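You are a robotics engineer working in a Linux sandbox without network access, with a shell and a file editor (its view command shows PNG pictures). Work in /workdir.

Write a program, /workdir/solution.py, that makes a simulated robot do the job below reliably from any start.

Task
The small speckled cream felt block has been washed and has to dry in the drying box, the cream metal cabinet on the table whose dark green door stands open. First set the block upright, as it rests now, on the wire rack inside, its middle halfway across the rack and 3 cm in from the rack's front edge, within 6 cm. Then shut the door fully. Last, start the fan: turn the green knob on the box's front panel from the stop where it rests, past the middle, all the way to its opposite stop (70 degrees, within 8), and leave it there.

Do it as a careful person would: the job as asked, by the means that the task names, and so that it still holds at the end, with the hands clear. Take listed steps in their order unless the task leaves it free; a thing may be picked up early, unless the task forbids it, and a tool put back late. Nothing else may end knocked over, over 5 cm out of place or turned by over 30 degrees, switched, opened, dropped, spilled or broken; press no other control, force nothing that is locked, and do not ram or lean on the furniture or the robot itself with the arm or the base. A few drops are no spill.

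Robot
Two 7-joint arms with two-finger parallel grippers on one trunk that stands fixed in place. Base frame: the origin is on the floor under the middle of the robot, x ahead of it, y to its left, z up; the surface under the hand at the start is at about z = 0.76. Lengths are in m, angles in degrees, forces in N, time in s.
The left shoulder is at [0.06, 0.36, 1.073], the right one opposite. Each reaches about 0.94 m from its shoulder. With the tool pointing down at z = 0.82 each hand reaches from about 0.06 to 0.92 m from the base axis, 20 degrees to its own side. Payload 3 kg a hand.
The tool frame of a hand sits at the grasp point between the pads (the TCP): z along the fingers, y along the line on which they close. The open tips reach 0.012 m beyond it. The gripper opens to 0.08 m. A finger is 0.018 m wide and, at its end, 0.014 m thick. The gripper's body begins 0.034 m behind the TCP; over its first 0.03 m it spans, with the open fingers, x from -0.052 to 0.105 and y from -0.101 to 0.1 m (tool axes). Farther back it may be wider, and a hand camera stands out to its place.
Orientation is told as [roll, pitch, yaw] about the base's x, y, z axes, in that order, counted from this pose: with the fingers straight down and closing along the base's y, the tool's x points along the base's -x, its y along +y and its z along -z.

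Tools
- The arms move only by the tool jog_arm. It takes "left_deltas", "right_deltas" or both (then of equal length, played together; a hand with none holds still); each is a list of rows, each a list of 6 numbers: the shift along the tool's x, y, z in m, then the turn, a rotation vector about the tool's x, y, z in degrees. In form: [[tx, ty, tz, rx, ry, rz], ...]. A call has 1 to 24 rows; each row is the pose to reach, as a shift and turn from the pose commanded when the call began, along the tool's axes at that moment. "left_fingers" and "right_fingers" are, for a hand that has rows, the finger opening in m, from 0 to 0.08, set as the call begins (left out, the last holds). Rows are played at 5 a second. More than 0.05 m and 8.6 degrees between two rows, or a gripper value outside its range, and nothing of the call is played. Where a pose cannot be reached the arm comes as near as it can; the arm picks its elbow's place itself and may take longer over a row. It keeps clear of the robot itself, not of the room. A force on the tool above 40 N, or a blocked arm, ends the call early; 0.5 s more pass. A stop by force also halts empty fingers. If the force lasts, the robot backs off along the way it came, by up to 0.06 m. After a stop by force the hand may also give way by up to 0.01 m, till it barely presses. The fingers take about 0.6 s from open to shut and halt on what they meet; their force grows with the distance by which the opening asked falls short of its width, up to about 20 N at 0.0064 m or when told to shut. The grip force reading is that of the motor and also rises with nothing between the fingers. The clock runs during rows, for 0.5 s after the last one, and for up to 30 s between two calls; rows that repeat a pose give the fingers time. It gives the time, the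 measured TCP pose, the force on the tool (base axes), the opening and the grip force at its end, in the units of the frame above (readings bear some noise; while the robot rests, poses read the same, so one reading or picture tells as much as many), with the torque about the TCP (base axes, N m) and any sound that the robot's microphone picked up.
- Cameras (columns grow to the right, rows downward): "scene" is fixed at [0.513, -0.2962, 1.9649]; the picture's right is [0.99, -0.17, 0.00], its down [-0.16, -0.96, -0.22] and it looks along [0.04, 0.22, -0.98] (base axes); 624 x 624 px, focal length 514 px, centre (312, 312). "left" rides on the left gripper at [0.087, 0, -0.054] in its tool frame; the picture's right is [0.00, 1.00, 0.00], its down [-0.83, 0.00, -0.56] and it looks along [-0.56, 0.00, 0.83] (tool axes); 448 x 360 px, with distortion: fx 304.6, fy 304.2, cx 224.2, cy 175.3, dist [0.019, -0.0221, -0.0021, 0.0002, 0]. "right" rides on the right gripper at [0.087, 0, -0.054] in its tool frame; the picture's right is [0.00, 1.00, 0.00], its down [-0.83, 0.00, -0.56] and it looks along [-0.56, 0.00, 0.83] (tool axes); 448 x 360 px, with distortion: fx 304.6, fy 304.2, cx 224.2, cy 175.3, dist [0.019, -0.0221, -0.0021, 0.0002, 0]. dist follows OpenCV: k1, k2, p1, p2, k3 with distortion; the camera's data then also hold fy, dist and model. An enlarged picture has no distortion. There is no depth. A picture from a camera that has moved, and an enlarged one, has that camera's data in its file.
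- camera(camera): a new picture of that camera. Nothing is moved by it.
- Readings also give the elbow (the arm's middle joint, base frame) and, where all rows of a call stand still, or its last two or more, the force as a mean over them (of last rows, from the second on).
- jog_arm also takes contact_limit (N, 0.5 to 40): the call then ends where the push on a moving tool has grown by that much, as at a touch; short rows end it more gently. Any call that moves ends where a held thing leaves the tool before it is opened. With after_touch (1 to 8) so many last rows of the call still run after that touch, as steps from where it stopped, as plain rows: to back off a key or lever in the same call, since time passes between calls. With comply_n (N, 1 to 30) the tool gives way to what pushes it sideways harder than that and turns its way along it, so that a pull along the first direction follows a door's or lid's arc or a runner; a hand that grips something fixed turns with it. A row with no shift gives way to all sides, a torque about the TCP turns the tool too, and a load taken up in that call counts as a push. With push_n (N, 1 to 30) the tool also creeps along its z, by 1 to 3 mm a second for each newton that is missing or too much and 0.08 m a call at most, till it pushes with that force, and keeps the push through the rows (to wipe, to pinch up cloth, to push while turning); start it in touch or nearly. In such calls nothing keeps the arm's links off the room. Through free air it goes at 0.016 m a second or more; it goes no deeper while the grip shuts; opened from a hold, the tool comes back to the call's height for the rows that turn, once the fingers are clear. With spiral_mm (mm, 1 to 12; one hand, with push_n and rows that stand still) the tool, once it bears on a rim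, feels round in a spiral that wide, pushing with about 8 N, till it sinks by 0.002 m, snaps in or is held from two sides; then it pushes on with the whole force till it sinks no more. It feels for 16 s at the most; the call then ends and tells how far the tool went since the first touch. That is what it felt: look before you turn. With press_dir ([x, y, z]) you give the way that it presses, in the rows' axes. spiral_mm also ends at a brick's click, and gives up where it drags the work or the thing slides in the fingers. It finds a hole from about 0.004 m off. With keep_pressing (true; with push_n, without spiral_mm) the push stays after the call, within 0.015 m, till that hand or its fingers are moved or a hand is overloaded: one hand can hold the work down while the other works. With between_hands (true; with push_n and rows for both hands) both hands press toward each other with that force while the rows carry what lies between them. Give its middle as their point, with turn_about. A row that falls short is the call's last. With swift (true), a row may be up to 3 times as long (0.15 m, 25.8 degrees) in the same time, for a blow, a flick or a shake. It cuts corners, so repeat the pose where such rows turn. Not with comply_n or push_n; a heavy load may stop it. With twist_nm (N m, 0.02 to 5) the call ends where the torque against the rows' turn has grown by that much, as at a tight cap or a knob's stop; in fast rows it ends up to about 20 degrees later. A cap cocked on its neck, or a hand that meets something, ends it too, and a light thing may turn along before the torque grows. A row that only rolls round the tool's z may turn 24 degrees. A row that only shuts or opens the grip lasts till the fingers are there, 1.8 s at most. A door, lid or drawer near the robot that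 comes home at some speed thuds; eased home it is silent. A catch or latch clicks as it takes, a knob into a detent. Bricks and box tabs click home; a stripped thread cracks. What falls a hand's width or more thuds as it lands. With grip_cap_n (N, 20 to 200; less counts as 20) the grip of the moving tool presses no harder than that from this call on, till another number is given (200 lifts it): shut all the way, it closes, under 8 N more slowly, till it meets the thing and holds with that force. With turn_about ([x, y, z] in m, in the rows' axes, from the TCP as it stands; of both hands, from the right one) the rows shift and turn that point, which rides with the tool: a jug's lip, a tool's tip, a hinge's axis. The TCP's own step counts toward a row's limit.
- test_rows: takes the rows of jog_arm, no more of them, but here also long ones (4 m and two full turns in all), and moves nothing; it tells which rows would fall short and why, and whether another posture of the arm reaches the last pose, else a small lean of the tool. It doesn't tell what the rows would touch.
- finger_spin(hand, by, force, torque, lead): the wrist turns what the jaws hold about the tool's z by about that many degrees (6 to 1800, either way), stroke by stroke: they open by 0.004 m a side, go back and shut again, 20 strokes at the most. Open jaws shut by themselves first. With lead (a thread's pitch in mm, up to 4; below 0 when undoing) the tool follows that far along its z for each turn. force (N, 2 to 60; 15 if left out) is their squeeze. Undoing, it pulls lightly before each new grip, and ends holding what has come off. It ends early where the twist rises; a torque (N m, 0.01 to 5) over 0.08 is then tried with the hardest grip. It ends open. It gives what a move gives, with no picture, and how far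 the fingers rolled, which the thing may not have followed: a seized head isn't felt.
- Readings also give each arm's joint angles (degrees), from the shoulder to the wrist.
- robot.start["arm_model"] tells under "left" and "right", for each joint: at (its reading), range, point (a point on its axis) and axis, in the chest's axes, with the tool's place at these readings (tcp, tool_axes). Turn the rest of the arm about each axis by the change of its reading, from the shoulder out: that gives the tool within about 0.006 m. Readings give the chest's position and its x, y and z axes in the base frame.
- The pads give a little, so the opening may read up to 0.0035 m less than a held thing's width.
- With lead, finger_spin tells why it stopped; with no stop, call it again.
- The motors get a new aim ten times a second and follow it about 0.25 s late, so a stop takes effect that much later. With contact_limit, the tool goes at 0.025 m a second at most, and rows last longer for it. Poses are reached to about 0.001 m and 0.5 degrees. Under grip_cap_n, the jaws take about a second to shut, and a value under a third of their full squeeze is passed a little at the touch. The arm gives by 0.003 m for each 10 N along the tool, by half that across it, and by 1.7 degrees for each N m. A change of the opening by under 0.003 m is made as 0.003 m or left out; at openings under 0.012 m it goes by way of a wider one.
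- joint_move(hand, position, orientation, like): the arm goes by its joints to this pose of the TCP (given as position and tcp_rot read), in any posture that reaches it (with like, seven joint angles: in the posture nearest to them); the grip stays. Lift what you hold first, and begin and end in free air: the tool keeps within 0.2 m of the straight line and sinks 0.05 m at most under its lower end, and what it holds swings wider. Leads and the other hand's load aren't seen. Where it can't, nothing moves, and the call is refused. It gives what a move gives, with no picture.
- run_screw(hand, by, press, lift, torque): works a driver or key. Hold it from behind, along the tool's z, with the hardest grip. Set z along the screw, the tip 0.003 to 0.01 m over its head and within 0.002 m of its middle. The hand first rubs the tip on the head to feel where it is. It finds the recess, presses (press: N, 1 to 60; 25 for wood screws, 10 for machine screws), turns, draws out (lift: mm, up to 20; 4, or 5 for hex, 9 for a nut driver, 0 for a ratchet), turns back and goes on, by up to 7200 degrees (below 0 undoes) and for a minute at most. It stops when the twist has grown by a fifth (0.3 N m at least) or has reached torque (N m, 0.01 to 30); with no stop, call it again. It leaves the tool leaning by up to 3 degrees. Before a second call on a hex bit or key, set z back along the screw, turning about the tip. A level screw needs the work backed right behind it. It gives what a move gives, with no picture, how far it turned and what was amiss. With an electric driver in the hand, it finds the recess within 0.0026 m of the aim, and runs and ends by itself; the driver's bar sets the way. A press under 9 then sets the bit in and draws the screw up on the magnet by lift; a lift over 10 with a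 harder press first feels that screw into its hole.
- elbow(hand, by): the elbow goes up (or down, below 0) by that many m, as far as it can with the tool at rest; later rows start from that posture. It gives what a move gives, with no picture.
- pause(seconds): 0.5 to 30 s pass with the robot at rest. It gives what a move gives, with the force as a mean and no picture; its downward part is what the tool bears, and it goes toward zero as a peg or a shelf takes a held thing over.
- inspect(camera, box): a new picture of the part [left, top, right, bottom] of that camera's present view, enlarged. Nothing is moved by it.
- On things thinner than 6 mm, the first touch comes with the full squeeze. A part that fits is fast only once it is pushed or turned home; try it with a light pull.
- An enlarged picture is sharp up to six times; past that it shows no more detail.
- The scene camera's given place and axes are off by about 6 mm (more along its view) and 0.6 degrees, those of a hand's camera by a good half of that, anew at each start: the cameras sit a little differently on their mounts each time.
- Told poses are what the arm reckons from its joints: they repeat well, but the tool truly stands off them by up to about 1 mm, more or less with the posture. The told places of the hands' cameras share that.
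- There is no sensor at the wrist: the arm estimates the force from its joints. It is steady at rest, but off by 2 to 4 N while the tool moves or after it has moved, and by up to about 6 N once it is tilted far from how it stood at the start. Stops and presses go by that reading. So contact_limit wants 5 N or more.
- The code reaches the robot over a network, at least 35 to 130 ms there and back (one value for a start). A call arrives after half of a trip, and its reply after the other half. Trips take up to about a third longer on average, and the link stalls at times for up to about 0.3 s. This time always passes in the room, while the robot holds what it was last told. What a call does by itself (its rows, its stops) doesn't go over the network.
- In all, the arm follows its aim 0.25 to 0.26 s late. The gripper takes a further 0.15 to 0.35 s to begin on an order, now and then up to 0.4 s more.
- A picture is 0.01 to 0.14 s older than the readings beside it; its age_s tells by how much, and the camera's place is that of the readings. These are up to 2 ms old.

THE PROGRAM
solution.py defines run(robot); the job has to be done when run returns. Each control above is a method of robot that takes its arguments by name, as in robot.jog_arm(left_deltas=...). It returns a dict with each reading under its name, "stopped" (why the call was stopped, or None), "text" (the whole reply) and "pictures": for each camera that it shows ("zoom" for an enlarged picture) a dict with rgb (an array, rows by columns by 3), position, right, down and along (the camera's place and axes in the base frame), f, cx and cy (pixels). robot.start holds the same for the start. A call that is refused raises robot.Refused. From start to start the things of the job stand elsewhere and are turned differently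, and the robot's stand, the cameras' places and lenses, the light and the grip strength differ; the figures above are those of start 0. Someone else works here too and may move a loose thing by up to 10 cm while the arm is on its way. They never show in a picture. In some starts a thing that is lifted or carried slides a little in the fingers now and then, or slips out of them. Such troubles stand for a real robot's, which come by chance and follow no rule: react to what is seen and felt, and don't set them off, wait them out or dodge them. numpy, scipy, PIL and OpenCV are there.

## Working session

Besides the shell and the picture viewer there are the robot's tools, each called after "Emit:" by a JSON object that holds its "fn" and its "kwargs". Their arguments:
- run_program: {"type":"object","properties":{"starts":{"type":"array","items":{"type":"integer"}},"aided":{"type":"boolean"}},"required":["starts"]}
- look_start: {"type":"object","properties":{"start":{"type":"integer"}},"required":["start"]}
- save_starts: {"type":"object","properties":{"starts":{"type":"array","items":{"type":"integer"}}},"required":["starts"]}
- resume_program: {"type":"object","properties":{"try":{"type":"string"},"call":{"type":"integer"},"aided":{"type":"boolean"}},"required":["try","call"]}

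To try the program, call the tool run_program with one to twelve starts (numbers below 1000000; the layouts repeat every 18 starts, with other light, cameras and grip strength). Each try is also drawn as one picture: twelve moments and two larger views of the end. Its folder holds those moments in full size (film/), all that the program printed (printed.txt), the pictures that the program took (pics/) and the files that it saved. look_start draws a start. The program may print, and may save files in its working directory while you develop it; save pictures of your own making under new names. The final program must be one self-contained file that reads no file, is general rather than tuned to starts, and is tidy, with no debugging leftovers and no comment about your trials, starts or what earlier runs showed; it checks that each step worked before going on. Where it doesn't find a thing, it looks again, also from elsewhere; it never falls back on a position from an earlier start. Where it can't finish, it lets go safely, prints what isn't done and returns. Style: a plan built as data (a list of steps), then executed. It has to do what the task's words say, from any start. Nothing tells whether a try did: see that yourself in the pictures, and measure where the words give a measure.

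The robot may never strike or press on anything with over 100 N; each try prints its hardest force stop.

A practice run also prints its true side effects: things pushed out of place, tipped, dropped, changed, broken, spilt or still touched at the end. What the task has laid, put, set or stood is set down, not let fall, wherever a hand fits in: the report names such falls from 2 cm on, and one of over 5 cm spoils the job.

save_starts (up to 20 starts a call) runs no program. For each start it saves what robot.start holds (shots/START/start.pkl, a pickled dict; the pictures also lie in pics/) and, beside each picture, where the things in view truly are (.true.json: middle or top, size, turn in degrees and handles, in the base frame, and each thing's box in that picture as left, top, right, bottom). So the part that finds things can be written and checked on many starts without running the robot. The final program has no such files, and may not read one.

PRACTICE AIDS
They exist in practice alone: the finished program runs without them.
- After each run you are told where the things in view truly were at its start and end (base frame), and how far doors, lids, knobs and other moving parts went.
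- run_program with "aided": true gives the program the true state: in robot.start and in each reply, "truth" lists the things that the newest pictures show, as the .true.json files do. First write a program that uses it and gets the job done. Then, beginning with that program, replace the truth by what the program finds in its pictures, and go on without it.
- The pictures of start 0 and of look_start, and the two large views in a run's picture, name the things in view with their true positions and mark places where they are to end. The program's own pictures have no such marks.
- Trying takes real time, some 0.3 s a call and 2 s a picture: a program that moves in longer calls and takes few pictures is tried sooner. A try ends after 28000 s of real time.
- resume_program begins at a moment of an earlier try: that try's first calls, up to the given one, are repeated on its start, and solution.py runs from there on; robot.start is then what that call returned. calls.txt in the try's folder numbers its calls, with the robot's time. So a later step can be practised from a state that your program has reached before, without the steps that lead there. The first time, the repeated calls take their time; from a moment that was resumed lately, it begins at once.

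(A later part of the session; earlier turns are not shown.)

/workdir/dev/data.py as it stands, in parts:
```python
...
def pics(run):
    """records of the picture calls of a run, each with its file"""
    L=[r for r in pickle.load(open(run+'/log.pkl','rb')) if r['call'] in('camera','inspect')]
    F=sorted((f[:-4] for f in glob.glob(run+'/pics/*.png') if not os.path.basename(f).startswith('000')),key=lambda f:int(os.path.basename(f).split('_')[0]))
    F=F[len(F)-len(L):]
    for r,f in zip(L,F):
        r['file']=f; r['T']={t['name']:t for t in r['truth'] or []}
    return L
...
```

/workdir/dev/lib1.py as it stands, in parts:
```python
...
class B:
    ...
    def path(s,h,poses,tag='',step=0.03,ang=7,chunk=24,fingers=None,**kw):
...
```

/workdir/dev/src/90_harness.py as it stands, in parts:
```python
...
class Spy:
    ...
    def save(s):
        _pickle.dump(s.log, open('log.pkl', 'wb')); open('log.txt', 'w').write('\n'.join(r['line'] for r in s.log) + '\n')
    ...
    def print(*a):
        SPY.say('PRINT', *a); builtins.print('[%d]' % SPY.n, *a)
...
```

```bash
cd /workdir; cat dev/src/40_arm.py dev/src/50_job.py dev/src/60_plan.py
```

```text
# -------------------------------------------------------------------------------------- arms

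class Arm:
    """One arm with its hand and camera. Every move raises Setback unless it ends as asked."""

    def __init__(self, robot, side, readings):
        self.robot, self.side, self.readings = robot, side, readings
        self.sign = 1 if side == "right" else -1
        self.held_width = None
        model, chest = robot.start["arm_model"][side], np.array(robot.start["chest position"])
        self.model_joints = np.array(model["at"])
        self.limits = np.array(model["range"]).T
        self.pivots = chest + model["point"]
        self.shafts = np.array([a / np.linalg.norm(a) for a in np.array(model["axis"])])
        self.model_tool = Pose(chest + model["tcp"], np.array(model["tool_axes"]).T)
        self.shoulder = self.pivots[1]

    def read(self, name):
        return np.array(self.readings[f"{self.side}_{name}"])

    @property
    def pose(self):
        return Pose(self.read("position"), spin("xyz", self.read("tcp_rot")) @ FINGERS_DOWN)

    def forward(self, joints):
        """The tool's pose and the elbow's place at these joint angles."""
        turns = Rotation.from_rotvec(self.shafts * (joints - self.model_joints)[:, None], degrees=True)
        axes, shift, places = np.eye(3), np.zeros(3), []
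        for pivot, turn in zip(self.pivots, turns.as_matrix()):
            places.append(axes @ pivot + shift)
            axes = axes @ turn
            shift = places[-1] - axes @ pivot
        return Pose(axes @ self.model_tool.place + shift, axes @ self.model_tool.axes), places[3]

    def solve(self, pose, seed, keep):
        """Joint angles that reach the pose, with the joints in keep near the seed, or None."""
        low, high = self.limits
        seed = np.clip(seed, low + 2, high - 2)

        def misfit(joints):
            tool, _ = self.forward(joints)
            near_limit = np.maximum(0, 8 - np.minimum(joints - low, high - joints))
            return np.r_[300 * (tool.place - pose.place), 1.7 * turn_between(pose.axes, tool.axes),
                         0.02 * near_limit, 0.004 * (joints - seed)[list(keep)]]

        fit = least_squares(misfit, seed, bounds=(low + 1, high - 1), max_nfev=60)
        return fit.x if np.linalg.norm(fit.fun[:6]) < 0.5 else None

    def bearing(self, place):
        offset = place - self.shoulder
        return np.degrees(np.arctan2(offset[1], offset[0]))

    def reach(self, place):
        return np.linalg.norm((place - self.shoulder)[:2])

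    def elbow_up(self, pose):
        """The plain posture for a pose with the fingers more or less down, or None."""
        bearing = self.bearing(pose.place)
        heading = np.degrees(np.arctan2(-pose.axes[0, 1], pose.axes[1, 1]))
        wrist = wrap(self.sign * (bearing - heading) + 45) - 45
        return self.solve(pose, [self.sign * bearing, 25, 0, 105, 0, 50, wrist], keep=[2])

    def jog(self, rows, fingers=None, **options):
        """Play rows and tell whether they ran to their end."""
        if fingers is not None:
            options[f"{self.side}_fingers"] = float(fingers)
        options[f"{self.side}_deltas"] = np.asarray(rows, float).tolist()
        self.readings.update(self.robot.jog_arm(**options))
        stopped = self.readings["stopped"]
        if self.held_width is not None:
            if stopped:
                self.readings.update(self.robot.pause(seconds=0.5))
            if abs(self.read("opening") - self.held_width) > 0.005:
                self.held_width = None
                raise Setback("the block has slipped out of the fingers")
        return not stopped

    def check_arrival(self, goal):
        if (np.linalg.norm(self.pose.place - goal.place) > 0.01
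                or np.linalg.norm(turn_between(self.pose.axes, goal.axes)) > 5):
            raise Setback(f"the {self.side} hand has fallen short")

    def follow(self, *goals, step=0.03, turn=7, rows=24, **options):
        """Go along straight lines through the goals; False if the hand was stopped on the way."""
        way = [pose for a, b in zip((self.pose,) + goals, goals) for pose in between(a, b, step, turn)]
        for first in range(0, len(way), rows):
            here, part = self.pose, way[first:first + rows]
            if not self.jog([np.r_[(pose.place - here.place) @ here.axes, turn_between(here.axes, pose.axes)]
                             for pose in part], **options):
                return False
            self.check_arrival(part[-1])
        return True

    def move(self, *goals, **options):
        if not self.follow(*goals, **options):
            raise Collision(f"the {self.side} hand has met something")

    def touch(self, goal, force=TOUCH_N, step=0.008):
        """Creep toward the goal and tell whether something was touched."""
        return not self.follow(goal, step=step, contact_limit=force)

    def swing(self, goal, posture):
        """Go through free air by the joints."""
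        angles = Rotation.from_matrix(goal.axes @ FINGERS_DOWN).as_euler("xyz", degrees=True)
        self.readings.update(self.robot.joint_move(
            hand=self.side, position=goal.place.tolist(), orientation=angles.tolist(),
            like=posture.tolist()))
        if self.readings["stopped"]:
            raise Collision(f"the {self.side} arm has met something")
        self.check_arrival(goal)

    def set_fingers(self, opening):
        self.held_width = None
        self.jog(np.zeros((1, 6)), fingers=opening)
        return self.read("opening")

    def look(self):
        return View(self.robot.camera(camera=self.side)["pictures"][self.side], self.side, self.pose)


# ----------------------------------------------------------------------------------- the job

PARKED = {"left": Pose(np.array([0.42, 0.52, 1.17]), tool_axes(0)),
          "right": Pose(np.array([0.42, -0.36, 1.17]), tool_axes(0))}
UPRIGHT_REACH = 0.75                # how far from its shoulder an arm works with the fingers down
CARRY_LIFT = 0.034

# Places in the box's frame.
FRONT_VIEW = ((-0.30, -0.17, 0.33), 0, 20)
DOOR_VIEW = ((-0.28, -0.15, 0.36), 30, 0)
RELAY = (-0.40, 0.14)               # both hands reach the block here
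LANE_X = -0.37                      # a hand passes the open door's end here
STAGE = (-0.07, -0.21)              # here the block is taken anew, by a hand that fits into the box
MOUTH_X, LOAD_Y = -0.045, -0.134
LOAD_HEADING, LOAD_TILT = 15, 39
PUSH_RADIUS, PUSH_HEIGHT = 0.22, 0.225


class Job:
    """The steps of the job and what they have found out so far."""

    def __init__(self, robot):
        readings = dict(robot.start)
        self.left, self.right = Arm(robot, "left", readings), Arm(robot, "right", readings)
        self.eyes = Eyes(robot)
        self.block = None
        self.failed_headings = []
        self.leaning = False
        self.over_rack = None
        self.knob_way = None

    @property
    def box(self):
        return self.eyes.box

    # What holds already.

    def block_in_reach(self):
        centre = self.block.centre
        return self.right.reach(centre) < UPRIGHT_REACH or self.box.local(centre)[1] < RELAY[1] + 0.03

    def block_at_mouth(self):
        x, y, _ = self.box.local(self.block.centre)
        return x > STAGE[0] - 0.04 and -0.24 < y < -0.10

    def block_upright(self):
        return self.block.size == BLOCK_SIZE

    def block_placed(self):
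        x, y, _ = self.box.local(self.block.centre)
        return (self.right.held_width is None and self.block_upright()
                and x > RACK_GOAL[0] - 0.018 and np.hypot(x - RACK_GOAL[0], y - RACK_GOAL[1]) < 0.035)

    # Getting about.

    def swing(self, arm, goal, posture=None):
        """Move by the joints, if the hand stays clear of the table and the box on that way."""
        posture = arm.elbow_up(goal) if posture is None else posture
        if posture is None:
            raise Setback(f"a place is beyond the {arm.side} arm's reach")
        for joints in np.linspace(arm.read("joint angles"), posture, 21)[1:]:
            pose, _ = arm.forward(joints)
            if (np.min(hand_spheres(pose)[:, 2] - HAND[:, 3]) < TABLE_Z + 0.005
                    or self.box and self.box.clearance(pose) < 0.005):
                raise Setback(f"the {arm.side} hand's way is not free")
        arm.swing(goal, posture)

    def set_down(self, arm):
        """Lower the held block till it stands, then let go."""
        if arm.held_width is not None:
            arm.touch(at_height(arm.pose, TABLE_Z + 0.012))
        arm.set_fingers(OPEN)

    def withdraw(self, arm):
        """Let go and take the hand up to travel height."""
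        if arm.held_width is not None or arm.read("opening") < OPEN - 0.005:
            self.set_down(arm)
        if arm is self.right and self.leaning:
            self.lean_out()
        if arm.pose.place[2] < TRAVEL_Z - 0.02:
            arm.move(at_height(arm.pose, TRAVEL_Z), step=0.04)

    def park(self, arm):
        self.withdraw(arm)
        if np.linalg.norm(arm.pose.place - PARKED[arm.side].place) > 0.02:
            self.swing(arm, PARKED[arm.side])

    def travel(self, arm, goal):
        """Bring the hand over the goal at travel height, with the other arm out of the way."""
        self.park(self.left if arm is self.right else self.right)
        self.withdraw(arm)
        self.swing(arm, at_height(goal, max(TRAVEL_Z, goal.place[2])))

    def view_from(self, where):
        self.travel(self.right, self.box.pose(*where))
        return self.right.look()

    # Looking.

    def find_box(self):
        self.park(self.left)
        self.withdraw(self.right)
        if not self.eyes.spot_box():
            self.park(self.right)
            if not self.eyes.spot_box():
                raise Setback("the drying box is not to be seen")
        if not self.eyes.measure_box([self.view_from(FRONT_VIEW), self.view_from(DOOR_VIEW)]):
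            raise Setback("the drying box cannot be measured")

    def find_block(self):
        for arm in (self.left, self.right):
            self.withdraw(arm)
        self.block = self.eyes.block_in_scene(self.block)
        if self.block is None:
            self.park(self.right)
            self.park(self.left)
            self.block = self.eyes.block_in_scene(None)
        if self.block is None:
            self.block = self.eyes.block_in(self.view_from(FRONT_VIEW), None)
        if self.block is None:
            raise Setback("the felt block is not to be seen")

    def see_block(self, arm):
        """Look at the block with the hand's camera and tell how far it is from where it was."""
        seen = self.eyes.block_in(arm.look(), self.block)
        if seen is None:
            raise Setback("the block is no longer where it was")
        moved = np.linalg.norm(seen.centre - self.block.centre)
        self.block = seen
        return moved

    # Carrying the block with the fingers down.

    def upright_grasp(self, arm):
        """The best heading and pose for taking the block from above, and its width in that grip."""
        options = []
        for quarter, skew in product(range(4), (0, -12, 12, -24, 24)):
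            heading = wrap(self.block.yaw + 90 * quarter + skew)
            width = self.block.size[1 - quarter % 2]
            pose = Pose(self.block.centre + 0.003 * UP, tool_axes(heading))
            gap = min(self.box.clearance(shifted(pose, UP * z)) for z in (0, 0.08, 0.16))
            if gap > 0.008 and -150 < arm.sign * (arm.bearing(pose.place) - heading) < 105:
                cost = (abs(wrap(heading - self.box.yaw)) / 90 + abs(skew) / 8 + 100 * max(0, 0.035 - gap)
                        + 50 * abs(width - BLOCK_SIZE[1]) + 3 * (width == BLOCK_SIZE[2])
                        + 2 * sum(abs(wrap(heading - failed, 180)) < 45 for failed in self.failed_headings))
                options.append((cost, heading, pose, width))
        if not options:
            raise Setback("there is no room for the hand at the block")
        return min(options, key=lambda option: option[0])[1:]

    def close_on_block(self, arm, width):
        opening = arm.set_fingers(0.0)
        if not width - 0.006 < opening < width + 0.003:
            arm.set_fingers(OPEN)
            raise Setback("the fingers have not closed on the block")
        arm.held_width = opening

    def take_from_above(self, arm):
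        self.travel(arm, self.upright_grasp(arm)[1])
        for height in (0.18, 0.05, 0.05, 0.05):
            goal = shifted(self.upright_grasp(arm)[1], height * UP)
            if min(self.box.clearance(pose) for pose in between(arm.pose, goal, 0.02, 7)) < 0.008:
                self.travel(arm, goal)
            arm.move(goal, step=0.04)
            if self.see_block(arm) < 0.006 and height < 0.1:
                break
        heading, grasp, width = self.upright_grasp(arm)
        if np.linalg.norm(turn_between(arm.pose.axes, grasp.axes)) > 20:
            raise Setback("the block has been turned")
        arm.move(shifted(grasp, 0.04 * UP))
        if arm.touch(grasp):
            self.failed_headings.append(heading)
            raise Setback("a finger has landed on something")
        self.close_on_block(arm, width)

    def carry(self, arm, route):
        """Take the block, carry it low along a route of (x, y, heading) and set it down."""
        self.take_from_above(arm)
        arm.move(shifted(arm.pose, CARRY_LIFT * UP), step=0.012)
        height = arm.pose.place[2] - TABLE_Z
        for x, y, heading in route:
            for part in between(arm.pose, self.box.pose((x, y, height), heading), 0.12, 32):
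                self.block = self.block._replace(centre=np.r_[part.place[:2], self.block.centre[2]])
                arm.move(part, step=0.025)
        self.set_down(arm)
        arm.move(shifted(arm.pose, 0.09 * UP))
        self.see_block(arm)

    def relay_block(self):
        x, y, _ = self.box.local(self.block.centre)
        self.carry(self.left, [(min(x, LANE_X), y, 0), (*RELAY, 0)])

    def stage_block(self):
        x, y, _ = self.box.local(self.block.centre)
        route = [(*STAGE, LOAD_HEADING)]
        if y > -0.13:
            route.insert(0, (LANE_X if y > 0 else min(x, STAGE[0]), STAGE[1], 0))
        if y > 0.05:
            route.insert(0, (LANE_X, min(y, 0.2), 0))
        self.carry(self.right, route)
        if not self.block_at_mouth():
            raise Setback("the block does not lie in front of the box")

    # Loading the block with a leaning hand.

    def leaning_pose(self, x, y, z):
        return self.box.pose((x, y, z), LOAD_HEADING, LOAD_TILT, 180)

    def gate(self):
        return self.box.pose((-0.175, -0.21, TRAVEL_Z - TABLE_Z), -20, 0, 180)

    def loading_posture(self, way):
        """The posture at the start of a way from which the arm can follow it to its end, or None."""
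        twist = -35 - 0.8 * (self.box.yaw + LOAD_HEADING - self.right.bearing(way[-1].place))
        posture = self.right.solve(way[-1], [0, 60, 20, 70, twist, 5, -170 - twist], keep=[4])
        for a, b in zip(way[::-1], way[-2::-1]):
            for pose in between(a, b, 0.04, 10):
                if posture is not None:
                    posture = self.right.solve(pose, posture, keep=range(7))
        return posture

    def lean_in(self):
        entry = self.leaning_pose(STAGE[0] - 0.058, STAGE[1] - 0.012, 0.08)
        height = RACK_HEIGHT + 0.03
        for short in (0.008, 0.014, 0.020):
            self.over_rack = self.leaning_pose(RACK_GOAL[0] - short, LOAD_Y, height)
            posture = self.loading_posture([entry, self.leaning_pose(MOUTH_X, LOAD_Y, height), self.over_rack])
            if posture is not None:
                self.travel(self.right, self.gate())
                self.swing(self.right, entry, posture)
                self.leaning = True
                return
        raise Setback("the rack is beyond the arm's reach")

    def lean_out(self):
        x, y, z = self.box.local(self.right.pose.place)
        way = [self.leaning_pose(STAGE[0] - 0.058, STAGE[1] - 0.012, 0.09)]
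        if x > MOUTH_X:
            way.insert(0, self.leaning_pose(MOUTH_X - 0.01, y, 0.074))
        self.right.move(*way, step=0.02)
        self.leaning = False
        self.swing(self.right, self.gate())

    def leaning_grasp(self):
        """The leaning hand's pose for taking the block, and its width in that grip."""
        offset = wrap(self.block.yaw - self.box.yaw - LOAD_HEADING, 90)
        heading = self.box.yaw + LOAD_HEADING + np.clip(offset, -12, 12)
        place = self.block.centre + 0.004 * UP - 0.008 * spin("z", heading)[:, 0]
        across = abs(wrap(self.block.yaw - heading, 180)) > 45
        return Pose(place, tool_axes(heading, LOAD_TILT, 180)), self.block.size[0 if across else 1]

    def over_block(self):
        """A pose short of the leaning grasp, low enough for the box, with the block in view."""
        pose = backed(self.leaning_grasp()[0], 0.055)
        return at_height(pose, min(pose.place[2], TABLE_Z + 0.075))

    def look_leaning(self):
        if not self.leaning:
            self.lean_in()
        self.right.set_fingers(OPEN)
        for _ in range(4):
            self.right.move(self.over_block(), step=0.02)
            moved = self.see_block(self.right)
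            if not self.block_at_mouth():
                raise Setback("the block no longer lies in front of the box")
            if moved < 0.008:
                return

    def take_leaning(self):
        grasp, width = self.leaning_grasp()
        self.right.move(self.over_block())
        if self.right.touch(grasp):
            raise Setback("a finger has landed on something")
        self.close_on_block(self.right, width)

    def tip_block_upright(self):
        """Roll a block that stands on a narrow face forward onto its broad one."""
        self.look_leaning()
        if self.block_upright():
            return
        self.take_leaning()
        x, y, z = self.box.local(self.right.pose.place)
        self.right.move(self.leaning_pose(x - 0.015, y, z + 0.012), self.leaning_pose(MOUTH_X, y, z + 0.012),
                        self.leaning_pose(-0.17, STAGE[1], 0.05), step=0.02)
        self.leaning = False
        self.right.move(self.box.pose((-0.17, STAGE[1], 0.05), LOAD_HEADING, -15, 180), turn=5)
        self.block = self.block._replace(centre=self.box.point((-0.17, STAGE[1], 0.014)))
        self.find_block()
        if not self.block_upright():
            raise Setback("the block still stands on a narrow face")
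        self.stage_block()

    def aim_at_block(self):
        self.look_leaning()
        if not self.block_upright():
            raise Setback("the block stands on a narrow face")

    def load_block(self):
        arm = self.right
        self.take_leaning()
        lifted = shifted(arm.pose, 0.012 * UP)
        if self.box.holds(self.block.centre):
            mouth = lifted
        else:
            mouth = self.leaning_pose(MOUTH_X, LOAD_Y, self.over_rack.place[2] - TABLE_Z)
            lifted = Pose(lifted.place + (mouth.place - lifted.place) * (0.7, 0.7, 0), lifted.axes)
        try:
            arm.move(lifted, mouth, step=0.02)
            if self.eyes.held_block_foot(arm.look(), arm.held_width) < TABLE_Z + RACK_HEIGHT + 0.004:
                self.set_down(arm)
                raise Setback("the block has slid in the fingers")
            if arm.touch(self.over_rack, step=0.02):
                arm.move(shifted(arm.pose, 0.005 * UP), shifted(mouth, 0.005 * UP), step=0.012)
                self.set_down(arm)
                raise Setback("the block has met something on its way in")
            self.set_down(arm)
        finally:
            self.block = self.block._replace(centre=self.under_hand(), yaw=self.box.yaw + LOAD_HEADING)
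        self.look_leaning()
        if not self.block_placed():
            raise Setback("the block is not at its place on the rack")

    def under_hand(self):
        """Where the block should rest once it has left the leaning hand."""
        centre = self.right.pose.place + 0.008 * spin("z", self.box.yaw + LOAD_HEADING)[:, 0]
        return np.r_[centre[:2], TABLE_Z + RACK_HEIGHT * self.box.holds(centre) + BLOCK_SIZE[2] / 2]

    # The door.

    def pusher(self, angle, gap=0.0, height=PUSH_HEIGHT):
        """The shut fingers' pose at the door's top rail, for a door open by this angle."""
        tilt = 40 * np.clip(1 - angle / 88, 0, 1)
        tip = 0.009 * np.cos(np.radians(tilt)) + 0.012 * np.sin(np.radians(tilt))
        return self.box.pose(door_axes(angle) @ (PUSH_RADIUS, tip + gap, height), -angle, tilt)

    def shut_door(self):
        arm = self.right
        angle = self.eyes.measure_door(self.view_from(DOOR_VIEW))
        self.travel(arm, self.pusher(angle, 0.03))
        arm.move(self.pusher(angle, 0.03, 0.27), fingers=0.0)
        try:
            if arm.touch(self.pusher(angle, 0.03), step=0.02):
                raise Setback("the hand has landed on the door")
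            arm.move(*[self.pusher(a) for a in np.r_[np.arange(angle, 20, -4), np.arange(min(angle, 20), 6, -2.5)]],
                     self.pusher(min(angle, 6)))
            arm.move(self.pusher(min(angle, 3)), step=0.003)
            arm.move(self.pusher(0, 0.006), step=0.002)
            arm.touch(self.pusher(0, -0.003), force=6, step=0.001)
            gap = self.box.local(self.pusher(0).place)[0] - self.box.local(arm.pose.place)[0]
        finally:
            arm.move(shifted(arm.pose, 0.03 * np.cross(UP, arm.pose.axes[:, 1])))
        arm.move(self.pusher(0, 0.15, 0.27), fingers=OPEN)
        if self.eyes.measure_door(arm.look()) > 1.5 or gap > 0.01:
            raise Setback("the door is not shut")

    # The knob.

    def at_knob(self, distance, roll=0):
        """A level hand on the knob's axis, this far short of gripping it."""
        return self.box.pose((KNOB_FACE_X - 0.003 - distance, KNOB_Y, KNOB_Z), 0, 89.5, 180 + roll)

    def knob_posture(self, pose):
        """Elbow out if that keeps it on the robot's side of the box's end, else elbow in."""
        posture = self.right.solve(pose, [-25, 45, 10, 100, 150, 55, 0], keep=[2])
        if posture is None or self.box.local(self.right.forward(posture)[1])[1] < KNOB_Y + 0.03:
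            posture = self.right.solve(pose, [55, 70, -55, 100, -155, 50, 45], keep=[2])
        if posture is None:
            raise Setback("the knob is beyond the arm's reach")
        return posture

    def face_knob(self):
        """Turn the wrist over high above the table, then come down level in short stages."""
        arm, goal = self.right, self.at_knob(0.11)
        low = self.knob_posture(goal)
        self.travel(arm, self.box.pose((-0.25, -0.22, 0.36), 0, 20))
        high = low + (arm.read("joint angles") - low) * np.array([0.75] * 4 + [0] * 3)
        self.swing(arm, arm.forward(high)[0], high)
        stages = between(arm.pose, goal, 0.09, 30)
        for pose, seed in zip(stages, np.linspace(high, low, len(stages) + 1)[1:]):
            posture = arm.solve(pose, seed, keep=[2])
            if posture is None:
                raise Setback("the way down to the knob is beyond the arm's reach")
            self.swing(arm, pose, posture)
        self.eyes.measure_box([arm.look()])

    def read_knob(self):
        self.right.move(self.at_knob(0.05), fingers=OPEN)
        return self.eyes.measure_knob(self.right.look())

    def turn_knob(self):
        arm = self.right
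        angle = self.read_knob()
        self.knob_way = self.knob_way or -np.sign(angle)
        way, left_over = self.knob_way, KNOB_STOP - self.knob_way * angle
        for sweep in (left_over - 22, 34) if left_over > 35 else (left_over + 12,):
            start = -way * sweep / 2
            arm.move(self.at_knob(0.02, start), fingers=0.05)
            if arm.touch(self.at_knob(0, start)):
                raise Setback("the hand has met something at the knob")
            try:
                if abs(arm.set_fingers(0.0) - KNOB_WIDTH) > 0.005:
                    raise Setback("the fingers have not closed on the knob")
                arm.follow(self.at_knob(0, -start), turn=2.5, twist_nm=0.5)
            finally:
                arm.set_fingers(0.05)
        arm.move(backed(arm.pose, 0.02))
        if way * self.read_knob() < KNOB_STOP - 5:
            raise Setback("the knob is not at its far stop")

    def leave_knob(self):
        self.right.move(self.at_knob(0.12))

    def let_go(self):
        """Put down whatever is held and open the hands, as far as that can be done."""
        for arm in (self.right, self.left):
            try:
                self.set_down(arm)
                arm.touch(backed(arm.pose, 0.025))
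            except (Setback, arm.robot.Refused):
                arm.set_fingers(OPEN)


# ---------------------------------------------------------------------------------- the plan

# A step is left out if its "unless" holds. After a setback the plan goes on at "back_to".
Step = namedtuple("Step", "name action unless back_to tries")

PLAN = [
    Step("find the drying box", Job.find_box, None, "find the drying box", 3),
    Step("find the block", Job.find_block, None, "find the block", 3),
    Step("pass the block to the right arm", Job.relay_block, Job.block_in_reach, "find the block", 8),
    Step("bring the block to the box", Job.stage_block, Job.block_at_mouth, "find the block", 8),
    Step("stand the block upright", Job.tip_block_upright, Job.block_upright, "find the block", 4),
    Step("aim at the block", Job.aim_at_block, None, "find the block", 5),
    Step("set the block on the rack", Job.load_block, Job.block_placed, "aim at the block", 10),
    Step("shut the door", Job.shut_door, None, "shut the door", 3),
    Step("face the knob", Job.face_knob, None, "face the knob", 2),
    Step("turn the knob to its far stop", Job.turn_knob, None, "turn the knob to its far stop", 4),
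    Step("take the hand clear", Job.leave_knob, None, "take the hand clear", 2),
]
MOST_COLLISIONS = 2


def run(robot):
    job = Job(robot)
    names = [step.name for step in PLAN]
    setbacks = dict.fromkeys(names, 0)
    index = collisions = 0
    while index < len(PLAN):
        step = PLAN[index]
        try:
            if not (step.unless and step.unless(job)):
                step.action(job)
            index += 1
        except (Setback, robot.Refused) as reason:
            print(f"Could not {step.name}: {reason}.")
            setbacks[step.name] += 1
            collisions += isinstance(reason, Collision)
            if setbacks[step.name] >= step.tries or collisions >= MOST_COLLISIONS:
                job.let_go()
                print("Not done: " + "; ".join(names[index:]) + ".")
                return
            index = names.index(step.back_to)
    print("The block is on the rack, the door is shut and the knob is at its far stop.")
```

```bash
cd /workdir; cat dev/src/30_eyes_truth.py dev/src/90_harness.py dev/data.py dev/vis.py dev/mont.py; grep -m1 -B6 -A3 "stops so far" runs/010_start11/log.txt | cut -c1-400
```

```text
class View:
    def __init__(self, picture, camera, tool=None): self.picture = picture
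class Eyes:
    def __init__(self, robot): self.robot = robot; self.box = None
    def _door(self):
        d = self.robot.T['drying box door']; self.box = Box(d['pivot'][0], d['pivot'][1], 0.0, d['now']); return d['now']
    def _block(self):
        b = self.robot.fresh.get('felt block')
        if b is None: return None
        self.robot.say('block', b['centre'], b['yaw'], b['tilt'], b['size'], 'local', self.box.local(b['centre']).round(3))
        return Block(np.array(b['centre']), b['yaw'], BLOCK_SIZE)
    def spot_box(self): self.robot.camera(camera='scene'); self._door(); return True
    def add_view(self, view): pass
    def measure_box(self, views): return True
    def held_block_foot(self, view, width):
        b = self.robot.fresh['felt block']; self.robot.say('held', b['centre'], b['tilt'], b['foot_top_z']); return b['foot_top_z'][0]
    def measure_door(self, view): return self._door()
    def measure_knob(self, view):
        self.robot.say('knob', self.robot.T['drying box knob']['now']); return self.robot.T['drying box knob']['now']
    def block_in_scene(self, near):
        p = self.robot.camera(camera='scene')['pictures']['scene']; b = self._block()
        if b is not None:
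            d = b.centre + np.random.uniform(-.12, .12, 3) * (1, 1, 0) - p['position']; u = p['cx'] + p['f'] * (d @ p['right']) / (d @ p['along']); v = p['cy'] + p['f'] * (d @ p['down']) / (d @ p['along'])
            u, v = np.clip([u, v], 105, 519); self.robot.inspect(camera='scene', box=[int(u - 104), int(v - 104), int(u + 104), int(v + 104)])
        return b
    def block_in(self, view, near): return self._block()




# ======================= development harness =======================
import pickle as _pickle, sys as _sys, time as _time
class Spy:
    def __init__(s, robot):
        s.r = robot; s.start = robot.start; s.Refused = robot.Refused; s.T = {}; s.fresh = {}; s.log = []; s.n = 0; s.last = dict(robot.start)
        s.up(robot.start)
    def up(s, o):
        if o.get('truth') is not None and o.get('pictures'):
            s.fresh = {t['name']: t for t in o['truth']}; s.T.update(s.fresh)
    def __getattr__(s, name):
        def call(**kw):
            f = _sys._getframe(1); tags = []
            while f is not None:
                if isinstance(f.f_locals.get('self'), Job): tags.append('%s:%d' % (f.f_code.co_name, f.f_lineno))
                f = f.f_back
            tag = '<'.join(tags[:2])
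            s.n += 1
            o = getattr(s.r, name)(**kw); s.up(o)
            rec = dict(n=s.n, tag=tag, call=name, kw={k: v for k, v in kw.items() if 'deltas' not in k}, truth=o.get('truth'))
            if name in ('jog_arm', 'joint_move'):
                s.last = o
                h = kw.get('hand') or ('left' if 'left_deltas' in kw else 'right')
                extra = [l[:70] for l in o['text'].split('\n') if not l.startswith(('left_', 'right_', 'chest', 'time', 'right joints', 'left joints'))]
                rec.update(hand=h, q=o[h + '_joint angles'], line='%3d %-34s %s t=%.0f %s %s %s F%s op %.4f %s' % (s.n, tag, name[:3], o['time_s'], h[0], np.round(o[h + '_position'], 3), np.round(o[h + '_joint angles']).astype(int), o[h + '_force'], o[h + '_opening'], extra or ''))
            elif name == 'pause':
                s.last = o; rec.update(line='%3d pause op %s %s' % (s.n, o['left_opening'], o['right_opening']))
            else:
                rec.update(line='%3d %-34s %s %s' % (s.n, tag, name, kw), pose={h: (s.last[h + '_position'], s.last[h + '_tcp_rot'], s.last[h + '_opening']) for h in ('left', 'right')})
            s.log.append(rec); s.save()
            return o
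        return call
    def say(s, *a):
        s.log.append(dict(n=s.n, call='say', line='      ' + ' '.join(str(x) for x in a)))
    def save(s):
        _pickle.dump(s.log, open('log.pkl', 'wb')); open('log.txt', 'w').write('\n'.join(r['line'] for r in s.log) + '\n')
_run = run
def run(robot):
    global SPY, print
    SPY = Spy(robot); t = _time.process_time()
    import builtins
    def print(*a):
        SPY.say('PRINT', *a); builtins.print('[%d]' % SPY.n, *a)
    try: _run(SPY)
    finally:
        SPY.save(); builtins.print('calls', SPY.n, 'sim time', SPY.last['time_s'], 'cpu %.0f' % (_time.process_time() - t))
import pickle,glob,os,json,numpy as np
from PIL import Image
def load(path):
    p=json.load(open(path+'.json')); p={k:(np.array(v) if isinstance(v,list) else v) for k,v in p.items()}
    p['rgb']=np.array(Image.open(path+'.png').convert('RGB')); return p
def pics(run):
    """records of the picture calls of a run, each with its file"""
    L=[r for r in pickle.load(open(run+'/log.pkl','rb')) if r['call'] in('camera','inspect')]
    F=sorted((f[:-4] for f in glob.glob(run+'/pics/*.png') if not os.path.basename(f).startswith('000')),key=lambda f:int(os.path.basename(f).split('_')[0]))
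    F=F[len(F)-len(L):]
    for r,f in zip(L,F):
        r['file']=f; r['T']={t['name']:t for t in r['truth'] or []}
    return L
if __name__=='__main__':
    import sys
    run=sys.argv[1]; want=set(map(int,sys.argv[2:]))
    print(' '.join(r['file']+'.png' for r in pics(run) if not want or r['n'] in want))
import numpy as np, cv2, json, pickle
from PIL import Image
def load(path):
    p=json.load(open(path+'.json')); p={k:(np.array(v) if isinstance(v,list) else v) for k,v in p.items()}
    p['rgb']=np.array(Image.open(path+'.png').convert('RGB')); return p
def proj(p,X):
    d=np.asarray(X,float)-p['position']; z=d@p['along']; x=d@p['right']/z; y=d@p['down']/z
    if p.get('dist') is not None:
        k1,k2,p1,p2,k3=p['dist']; r=x*x+y*y; g=1+r*(k1+r*(k2+r*k3))
        x,y=x*g+2*p1*x*y+p2*(r+2*x*x),y*g+p1*(r+2*y*y)+2*p2*x*y
    return np.stack([p['cx']+p['f']*x,p['cy']+p.get('fy',p['f'])*y],-1)
def ray(p,uv):
    x=(uv[0]-p['cx'])/p['f'];y=(uv[1]-p['cy'])/p.get('fy',p['f'])
    if p.get('dist') is not None:
        x,y=cv2.undistortPoints(np.array([[[x,y]]]),np.eye(3),np.array(p['dist']))[0,0]
    d=p['along']+x*p['right']+y*p['down'];return d/np.linalg.norm(d)
def rect(p,O,U,V,ur,vr,res,grid=0.02):
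    u=np.arange(ur[0],ur[1],res);v=np.arange(vr[0],vr[1],res)
    X=np.array(O)+u[None,:,None]*np.array(U)+v[:,None,None]*np.array(V)
    m=proj(p,X).astype(np.float32)
    im=cv2.remap(p['rgb'],m[...,0],m[...,1],cv2.INTER_CUBIC)
    if grid:
        for a in np.arange(np.ceil(ur[0]/grid)*grid,ur[1],grid):
            i=int(round((a-ur[0])/res)); cv2.putText(im,'%d'%round(a*100),(i-8,12),0,0.35,(255,0,0))
            for b in np.arange(np.ceil(vr[0]/grid)*grid,vr[1],grid):
                j=int(round((b-vr[0])/res)); cv2.circle(im,(i,j),1,(255,0,0),-1)
                cv2.putText(im,'%d'%round(b*100),(0,j+4),0,0.35,(255,0,0))
    return im
import sys
from PIL import Image, ImageDraw
out=sys.argv[1];cols=int(sys.argv[2]);fs=sys.argv[3:]
ims=[Image.open(f).convert('RGB') for f in fs]
w=max(i.width for i in ims);h=max(i.height for i in ims)
M=Image.new('RGB',(w*cols,h*((len(ims)+cols-1)//cols)))
for k,i in enumerate(ims):
    ImageDraw.Draw(i).text((2,2),fs[k].split('/')[-1] if len(set(f.split('/')[-1] for f in fs))==len(fs) else fs[k],fill=(255,0,0))
    M.paste(i,((k%cols)*w,(k//cols)*h))
M.save(out)
 88 turn_knob:684                      jog t=130 r [ 0.782 -0.404  0.84 ] [  58   83  -63  108 -157   54   31] F[0.2, 5.0, -0.5] op 0.0315 
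 89 turn_knob:686                      jog t=134 r [ 0.782 -0.405  0.84 ] [  49   68  -53  110 -163   60   66] F[-3.2, 1.0, -1.0] op 0.0315 
 90 turn_knob:688                      jog t=136 r [ 0.782 -0.404  0.84 ] [  49   68  -53  110 -163   60   66] F[-1.2, 5.2, -1.3] op 0.0503 
 91 turn_knob:680                      jog t=137 r [ 0.762 -0.405  0.84 ] [  59   80  -61  113 -158   57   37] F[0.5, 5.6, -0.9] op 0.0503 
 92 turn_knob:681                      jog t=139 r [ 0.782 -0.403  0.839] [  56   80  -61  108 -158   55   36] F[1.4, 3.0, -1.5] op 0.0503 
 93 turn_knob:684                      jog t=141 r [ 0.782 -0.404  0.84 ] [  56   80  -61  108 -158   56   36] F[-0.1, 4.3, 0.1] op 0.0315 
 94 turn_knob:686                      jog t=144 r [ 0.782 -0.405  0.84 ] [  52   73  -56  109 -161   58   54] F[-1.2, 3.1, -1.4] op 0.0315 ['stops so far: 1, the hardest at 40 N', 'stopped in row 12 (right hand): the force on the tool passed its limit']
 95 turn_knob:688                      jog t=145 r [ 0.782 -0.405  0.84 ] [  52   73  -56  109 -161   58   54] F[-1.0, 4.0, -1.3] op 0.0503 ['stops so far: 1, the hardest at 40 N']
 96 turn_knob:689                      jog t=146 r [ 0.762 -0.404  0.84 ] [  54   72  -56  114 -161   60   54] F[0.4, 5.2, 0.5] op 0.0503 ['stops so far: 1, the hardest at 40 N']
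 97 read_knob:670<turn_knob:690        jog t=147 r [ 0.732 -0.405  0.84 ] [  58   72  -58  120 -160   63   49] F[-1.7, 4.0, -1.0] op 0.0801 ['stops so far: 1, the hardest at 40 N']
```

```bash
cd /workdir; for r in runs/009_start* runs/010_start*; do echo $r; grep -E "turn_knob:686" $r/log.txt | cut -c1-330; done; grep -B6 -A6 "fallen short" runs/010_start10/log.txt | cut -c1-260
```

```text
runs/009_start0
runs/009_start12
runs/009_start13
runs/009_start3
runs/009_start6
runs/009_start8
runs/010_start1
 77 turn_knob:686                      jog t=124 r [ 0.882 -0.404  0.84 ] [  37   77  -52   82 -163   47   65] F[-1.0, -1.0, 2.4] op 0.0314 
 82 turn_knob:686                      jog t=134 r [ 0.881 -0.404  0.84 ] [  40   80  -57   82 -160   45   52] F[-2.1, 3.2, 1.0] op 0.0314 ['stopped in row 12 (right hand): the torque grew by the amount asked; t']
runs/010_start10
 77 turn_knob:686                      jog t=124 r [ 0.882 -0.405  0.841] [  37   76  -52   82 -163   46   64] F[1.2, -0.2, 4.3] op 0.0314 
 82 turn_knob:686                      jog t=133 r [ 0.882 -0.404  0.84 ] [  40   81  -57   82 -160   45   51] F[0.9, -2.9, 0.3] op 0.0314 ['stopped in row 11 (right hand): the torque grew by the amount asked; t']
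runs/010_start11
 89 turn_knob:686                      jog t=134 r [ 0.782 -0.405  0.84 ] [  49   68  -53  110 -163   60   66] F[-3.2, 1.0, -1.0] op 0.0315 
 94 turn_knob:686                      jog t=144 r [ 0.782 -0.405  0.84 ] [  52   73  -56  109 -161   58   54] F[-1.2, 3.1, -1.4] op 0.0315 ['stops so far: 1, the hardest at 40 N', 'stopped in row 12 (right hand): the force on the tool passed its limit']
runs/010_start16
108 turn_knob:686                      jog t=152 r [ 0.832 -0.455  0.84 ] [  42   79  -58   96 -164   55   74] F[2.2, -4.4, 3.7] op 0.0315 
113 turn_knob:686                      jog t=162 r [ 0.832 -0.454  0.84 ] [  43   80  -59   96 -164   55   67] F[-0.5, -5.1, 3.1] op 0.0319 
runs/010_start17
 93 turn_knob:686                      jog t=139 r [ 0.832 -0.554  0.84 ] [-32  56  17  90 152  52  26] F[-2.2, -2.6, 0.3] op 0.0316 
 98 turn_knob:686                      jog t=148 r [ 0.832 -0.554  0.84 ] [-30  55  15  90 154  52  14] F[-0.4, -2.9, 1.0] op 0.0316 ['stopped in row 13 (right hand): the torque grew by the amount asked; t']
runs/010_start2
 76 turn_knob:686                      jog t=115 r [ 0.832 -0.454  0.84 ] [  43   79  -59   96 -164   55   75] F[-2.3, 3.7, 1.4] op 0.0314 
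 81 turn_knob:686                      jog t=124 r [ 0.832 -0.453  0.84 ] [  44   81  -60   96 -163   54   58] F[-1.2, 5.4, -1.3] op 0.0314 ['stopped in row 12 (right hand): the torque grew by the amount asked; t']
runs/010_start7
110 turn_knob:686                      jog t=155 r [ 0.882 -0.555  0.84 ] [-28  64  17  74 151  45  29] F[0.3, -5.0, -0.2] op 0.0315 
115 turn_knob:686                      jog t=166 r [ 0.883 -0.555  0.841] [-28  63  16  74 152  44  21] F[2.9, -5.5, 0.5] op 0.0317 
runs/010_start9
 92 turn_knob:686                      jog t=132 r [ 0.732 -0.654  0.841] [-46  49  17 104 140  59  32] F[0.1, -0.1, 4.3] op 0.0314 
 97 turn_knob:686                      jog t=142 r [ 0.732 -0.654  0.84 ] [-44  48  15 104 141  60  19] F[0.1, -0.2, -0.5] op 0.0315 ['stopped in row 13 (right hand): the torque grew by the amount asked; t']
 42 close_on_block:435<take_leaning:557 jog t=58 r [ 0.819 -0.294  0.779] [ -15   60   15   86  -68   -4 -139] F[1.5, 1.8, 2.1] op 0.0494 
 43 load_block:591                     jog t=60 r [ 0.852 -0.218  0.832] [ -13   60   24   81  -62    7 -143] F[1.3, 1.7, -0.3] op 0.0494 
 44 load_block:592                     camera {'camera': 'right'}
      held [0.859, -0.214, 0.827] 1 [0.812, 0.841]
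 45 load_block:595                     jog t=64 r [ 0.951 -0.215  0.832] [  -3   89   39   29  -45   30 -177] F[0.7, 0.2, 1.2] op 0.0494 
 46 set_down:354<load_block:599        jog t=66 r [ 0.951 -0.215  0.82 ] [   6   86    8   29   -4   26 -189] F[2.0, 2.4, 4.3] op 0.0494 ['right hand out of reach, approached as far as the arm can: row 3 (row ']
      PRINT Could not set the block on the rack: the right hand has fallen short.
 47 look_leaning:543<aim_at_block:577  jog t=68 r [ 0.951 -0.215  0.82 ] [   6   86    8   30   -4   26 -188] F[1.5, 1.8, 0.8] op 0.0800 
 48 look_leaning:545<aim_at_block:577  jog t=69 r [ 0.916 -0.224  0.831] [   1   67   12   64  -12   12 -182] F[-0.1, 1.8, -0.3] op 0.0800 
 49 see_block:408<look_leaning:546     camera {'camera': 'right'}
      block [0.959, -0.213, 0.816] -75.0 0 [0.05, 0.04, 0.028] local [ 0.063 -0.131  0.056]
 50 lean_out:523<withdraw:362          jog t=72 r [ 0.767 -0.303  0.851] [ -10   41   12  113  -20  -11 -178] F[1.5, 2.0, -0.4] op 0.0800 
 51 swing:349<lean_out:525             joi t=75 r [ 0.721 -0.292  1.091] [   5   20    2   88    0   72 -154] F[1.8, 2.0, 0.6] op 0.0800 
```

```bash
cd /workdir; python3 - <<'E'
import sys; sys.path.insert(0,'dev')
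from data import *
for r in pics('runs/010_start11'): print(r['n'], r['tag'], r['file'].split('/')[-1], list(r['T']))
E
python3 dev/mont.py pics/m1.png 4 $(python3 dev/data.py runs/010_start11 | tr ' ' '\n' | grep -E "right|left")
```

```text
3 find_box:386 003_scene ['felt block', 'drying box rack', 'drying box door', 'drying box knob', 'drying box plug', 'drying box cord', 'plain coaster', 'blue flower coaster']
5 view_from:379<find_box:390 005_right ['felt block', 'drying box rack', 'drying box door', 'drying box knob', 'drying box plug', 'plain coaster', 'blue flower coaster']
7 view_from:379<find_box:390 007_right ['felt block', 'drying box rack', 'drying box door', 'drying box knob', 'plain coaster', 'blue flower coaster']
8 find_block:396 008_scene ['felt block', 'drying box rack', 'drying box door', 'drying box knob', 'plain coaster', 'blue flower coaster']
9 find_block:396 009_zoom ['felt block', 'drying box rack', 'drying box door', 'drying box knob', 'plain coaster', 'blue flower coaster']
12 see_block:408<take_from_above:448 012_right ['felt block', 'drying box rack', 'drying box door', 'drying box knob', 'berry coaster', 'wooden plaque', 'blue flower coaster', 'cork facing', 'mixing cup', 'wax tin', 'paint cup', 'plain coaster', 'sponge', 'bead bowl', 'glue bowl']
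14 see_block:408<take_from_above:448 015_right ['felt block', 'drying box rack', 'drying box door', 'drying box knob', 'berry coaster', 'wooden plaque', 'blue flower coaster', 'mixing cup', 'wax tin', 'plain coaster', 'paint cup', 'sponge', 'bead bowl']
32 see_block:408<carry:470 037_right ['felt block', 'drying box rack', 'drying box door', 'drying box knob', 'drying box cord', 'drying box plug', 'drying box fan', 'sponge', 'plain coaster', 'blue flower coaster', 'wooden plaque']
38 see_block:408<look_leaning:546 044_right ['felt block', 'drying box rack', 'drying box door', 'drying box knob', 'drying box cord', 'drying box plug', 'sponge', 'drying box fan', 'wooden plaque', 'plain coaster', 'blue flower coaster']
43 load_block:592 051_right ['felt block', 'drying box rack', 'drying box door', 'drying box knob', 'sponge', 'drying box fan', 'drying box cord', 'wooden plaque', 'drying box plug', 'plain coaster', 'blue flower coaster']
49 see_block:408<look_leaning:546 058_right ['felt block', 'drying box rack', 'drying box door', 'drying box knob', 'sponge', 'drying box cord', 'drying box fan', 'wooden plaque', 'drying box plug', 'plain coaster', 'blue flower coaster']
54 load_block:592 064_right ['felt block', 'drying box rack', 'drying box door', 'drying box knob', 'sponge', 'drying box fan', 'drying box cord', 'wooden plaque', 'drying box plug', 'plain coaster', 'blue flower coaster']
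61 see_block:408<look_leaning:546 073_right ['felt block', 'drying box rack', 'drying box door', 'drying box knob', 'drying box fan', 'sponge', 'drying box cord', 'drying box plug', 'wooden plaque', 'press plate', 'press ram', 'plain coaster', 'blue flower coaster']
65 view_from:379<shut_door:621 078_right ['felt block', 'drying box rack', 'drying box door', 'drying box knob', 'plain coaster', 'blue flower coaster']
75 shut_door:636 091_right ['felt block', 'drying box rack', 'drying box door', 'drying box knob', 'drying box plug', 'drying box cord', 'plain coaster', 'blue flower coaster', 'sponge']
83 face_knob:667 100_right ['felt block', 'drying box rack', 'drying box door', 'drying box knob', 'drying box cord', 'drying box plug', 'drying box fan', 'plain coaster', 'blue flower coaster']
85 read_knob:671<turn_knob:675 103_right ['felt block', 'drying box rack', 'drying box door', 'drying box knob', 'drying box cord', 'drying box plug', 'drying box fan', 'plain coaster', 'blue flower coaster']
98 read_knob:671<turn_knob:690 118_right ['felt block', 'drying box rack', 'drying box door', 'drying box knob', 'drying box cord', 'drying box plug', 'drying box fan', 'plain coaster', 'blue flower coaster']
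```

View /workdir/pics/m1.png

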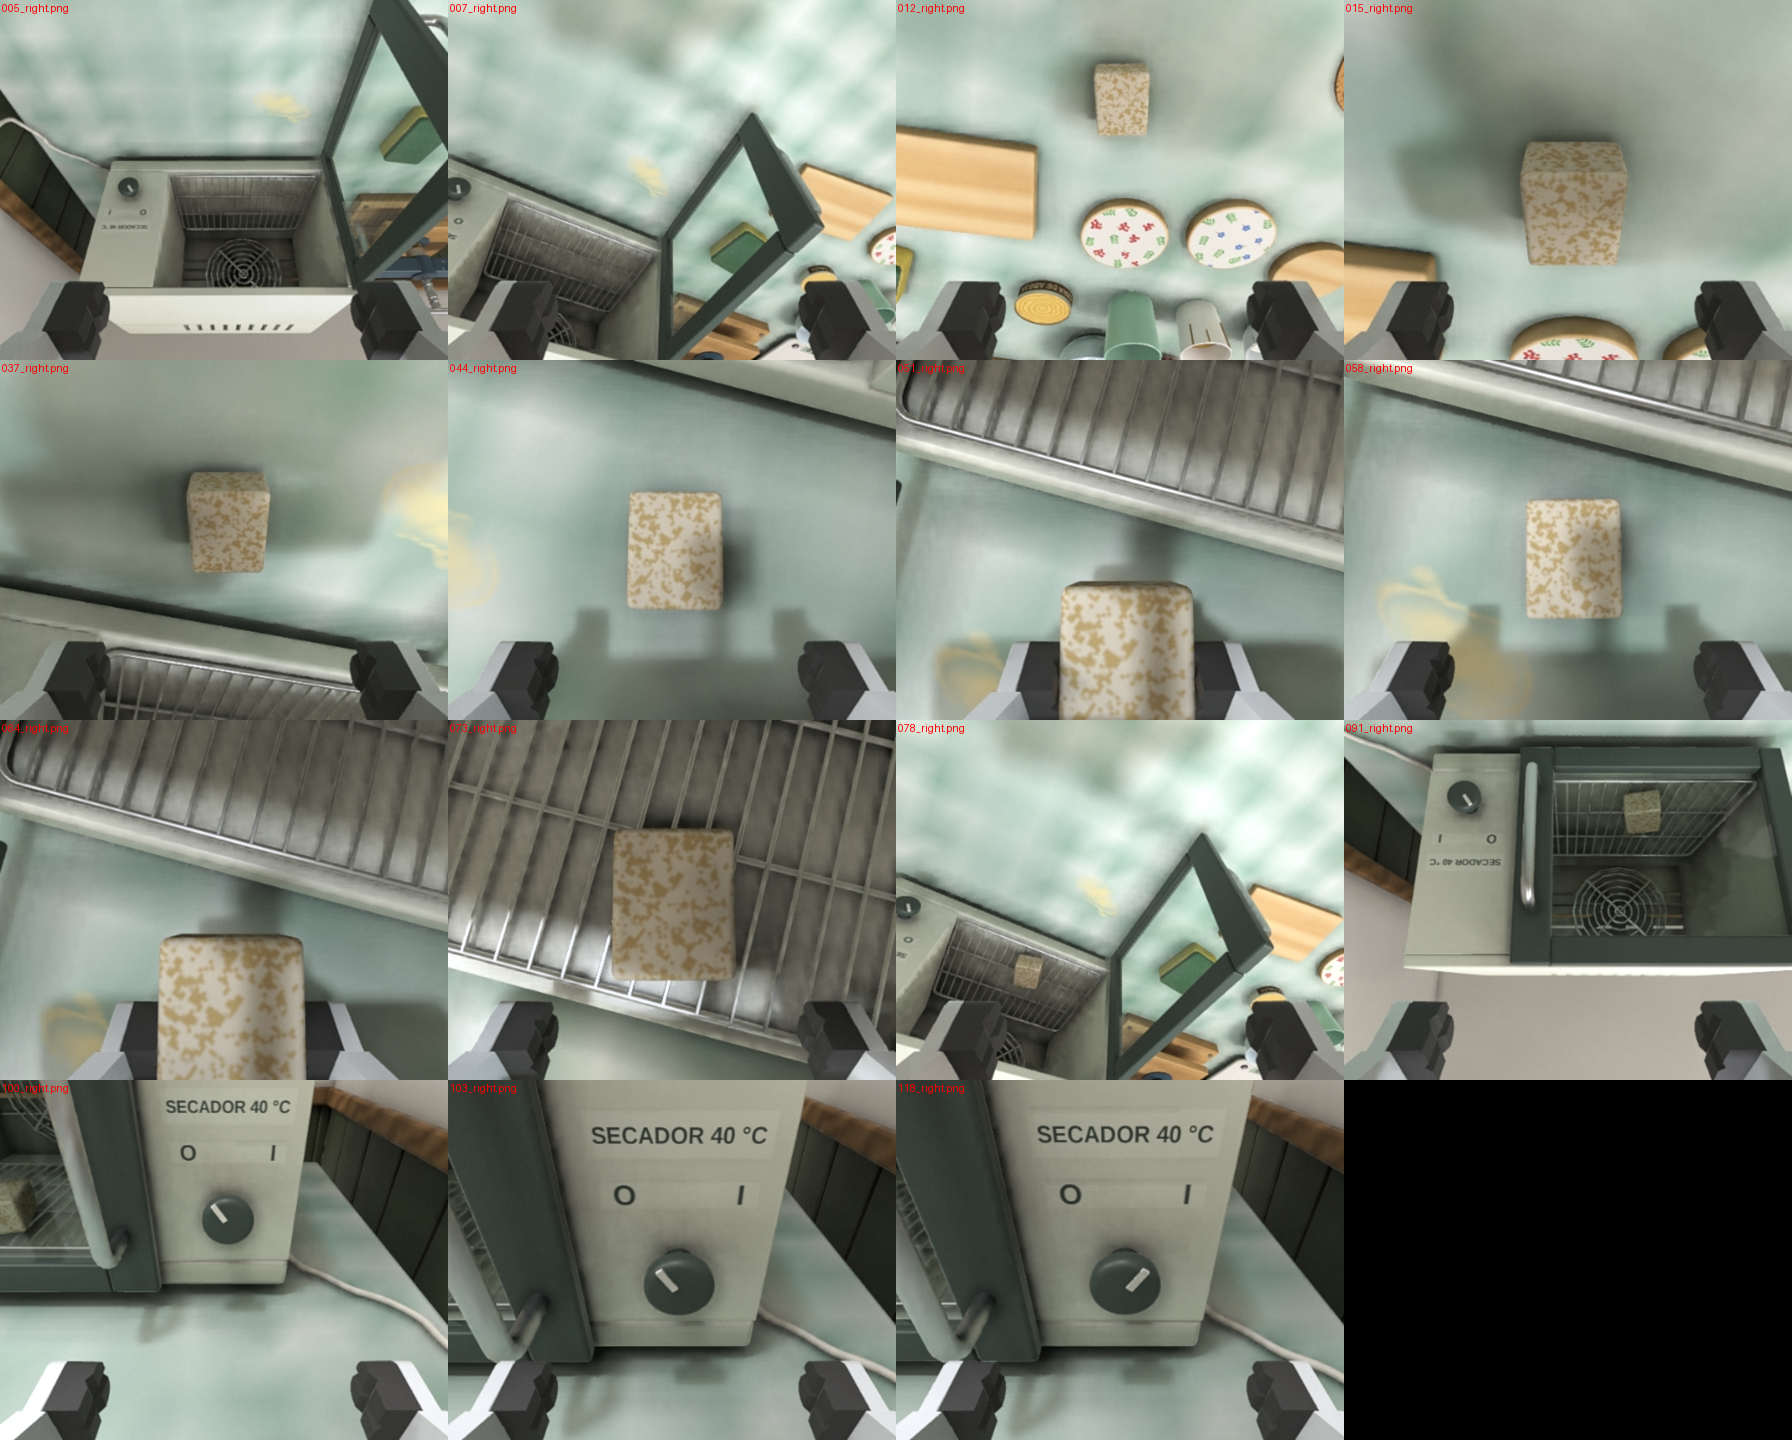

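```bash
cd /workdir; python3 - <<'E'
import sys,glob; sys.path.insert(0,'dev')
from data import *
fs=[]
for run in sorted(glob.glob('runs/009_start*')+glob.glob('runs/010_start*')):
    r=pics(run)[0]; fs.append(r['file']+'.png')
import subprocess
subprocess.run(['python3','dev/mont.py','pics/m2.png','4']+fs[:12])
from PIL import Image
im=Image.open('pics/m2.png'); im.resize((im.width*3//4,im.height*3//4),Image.LANCZOS).save('pics/m2.png')
E
```

```text
(no output)
```

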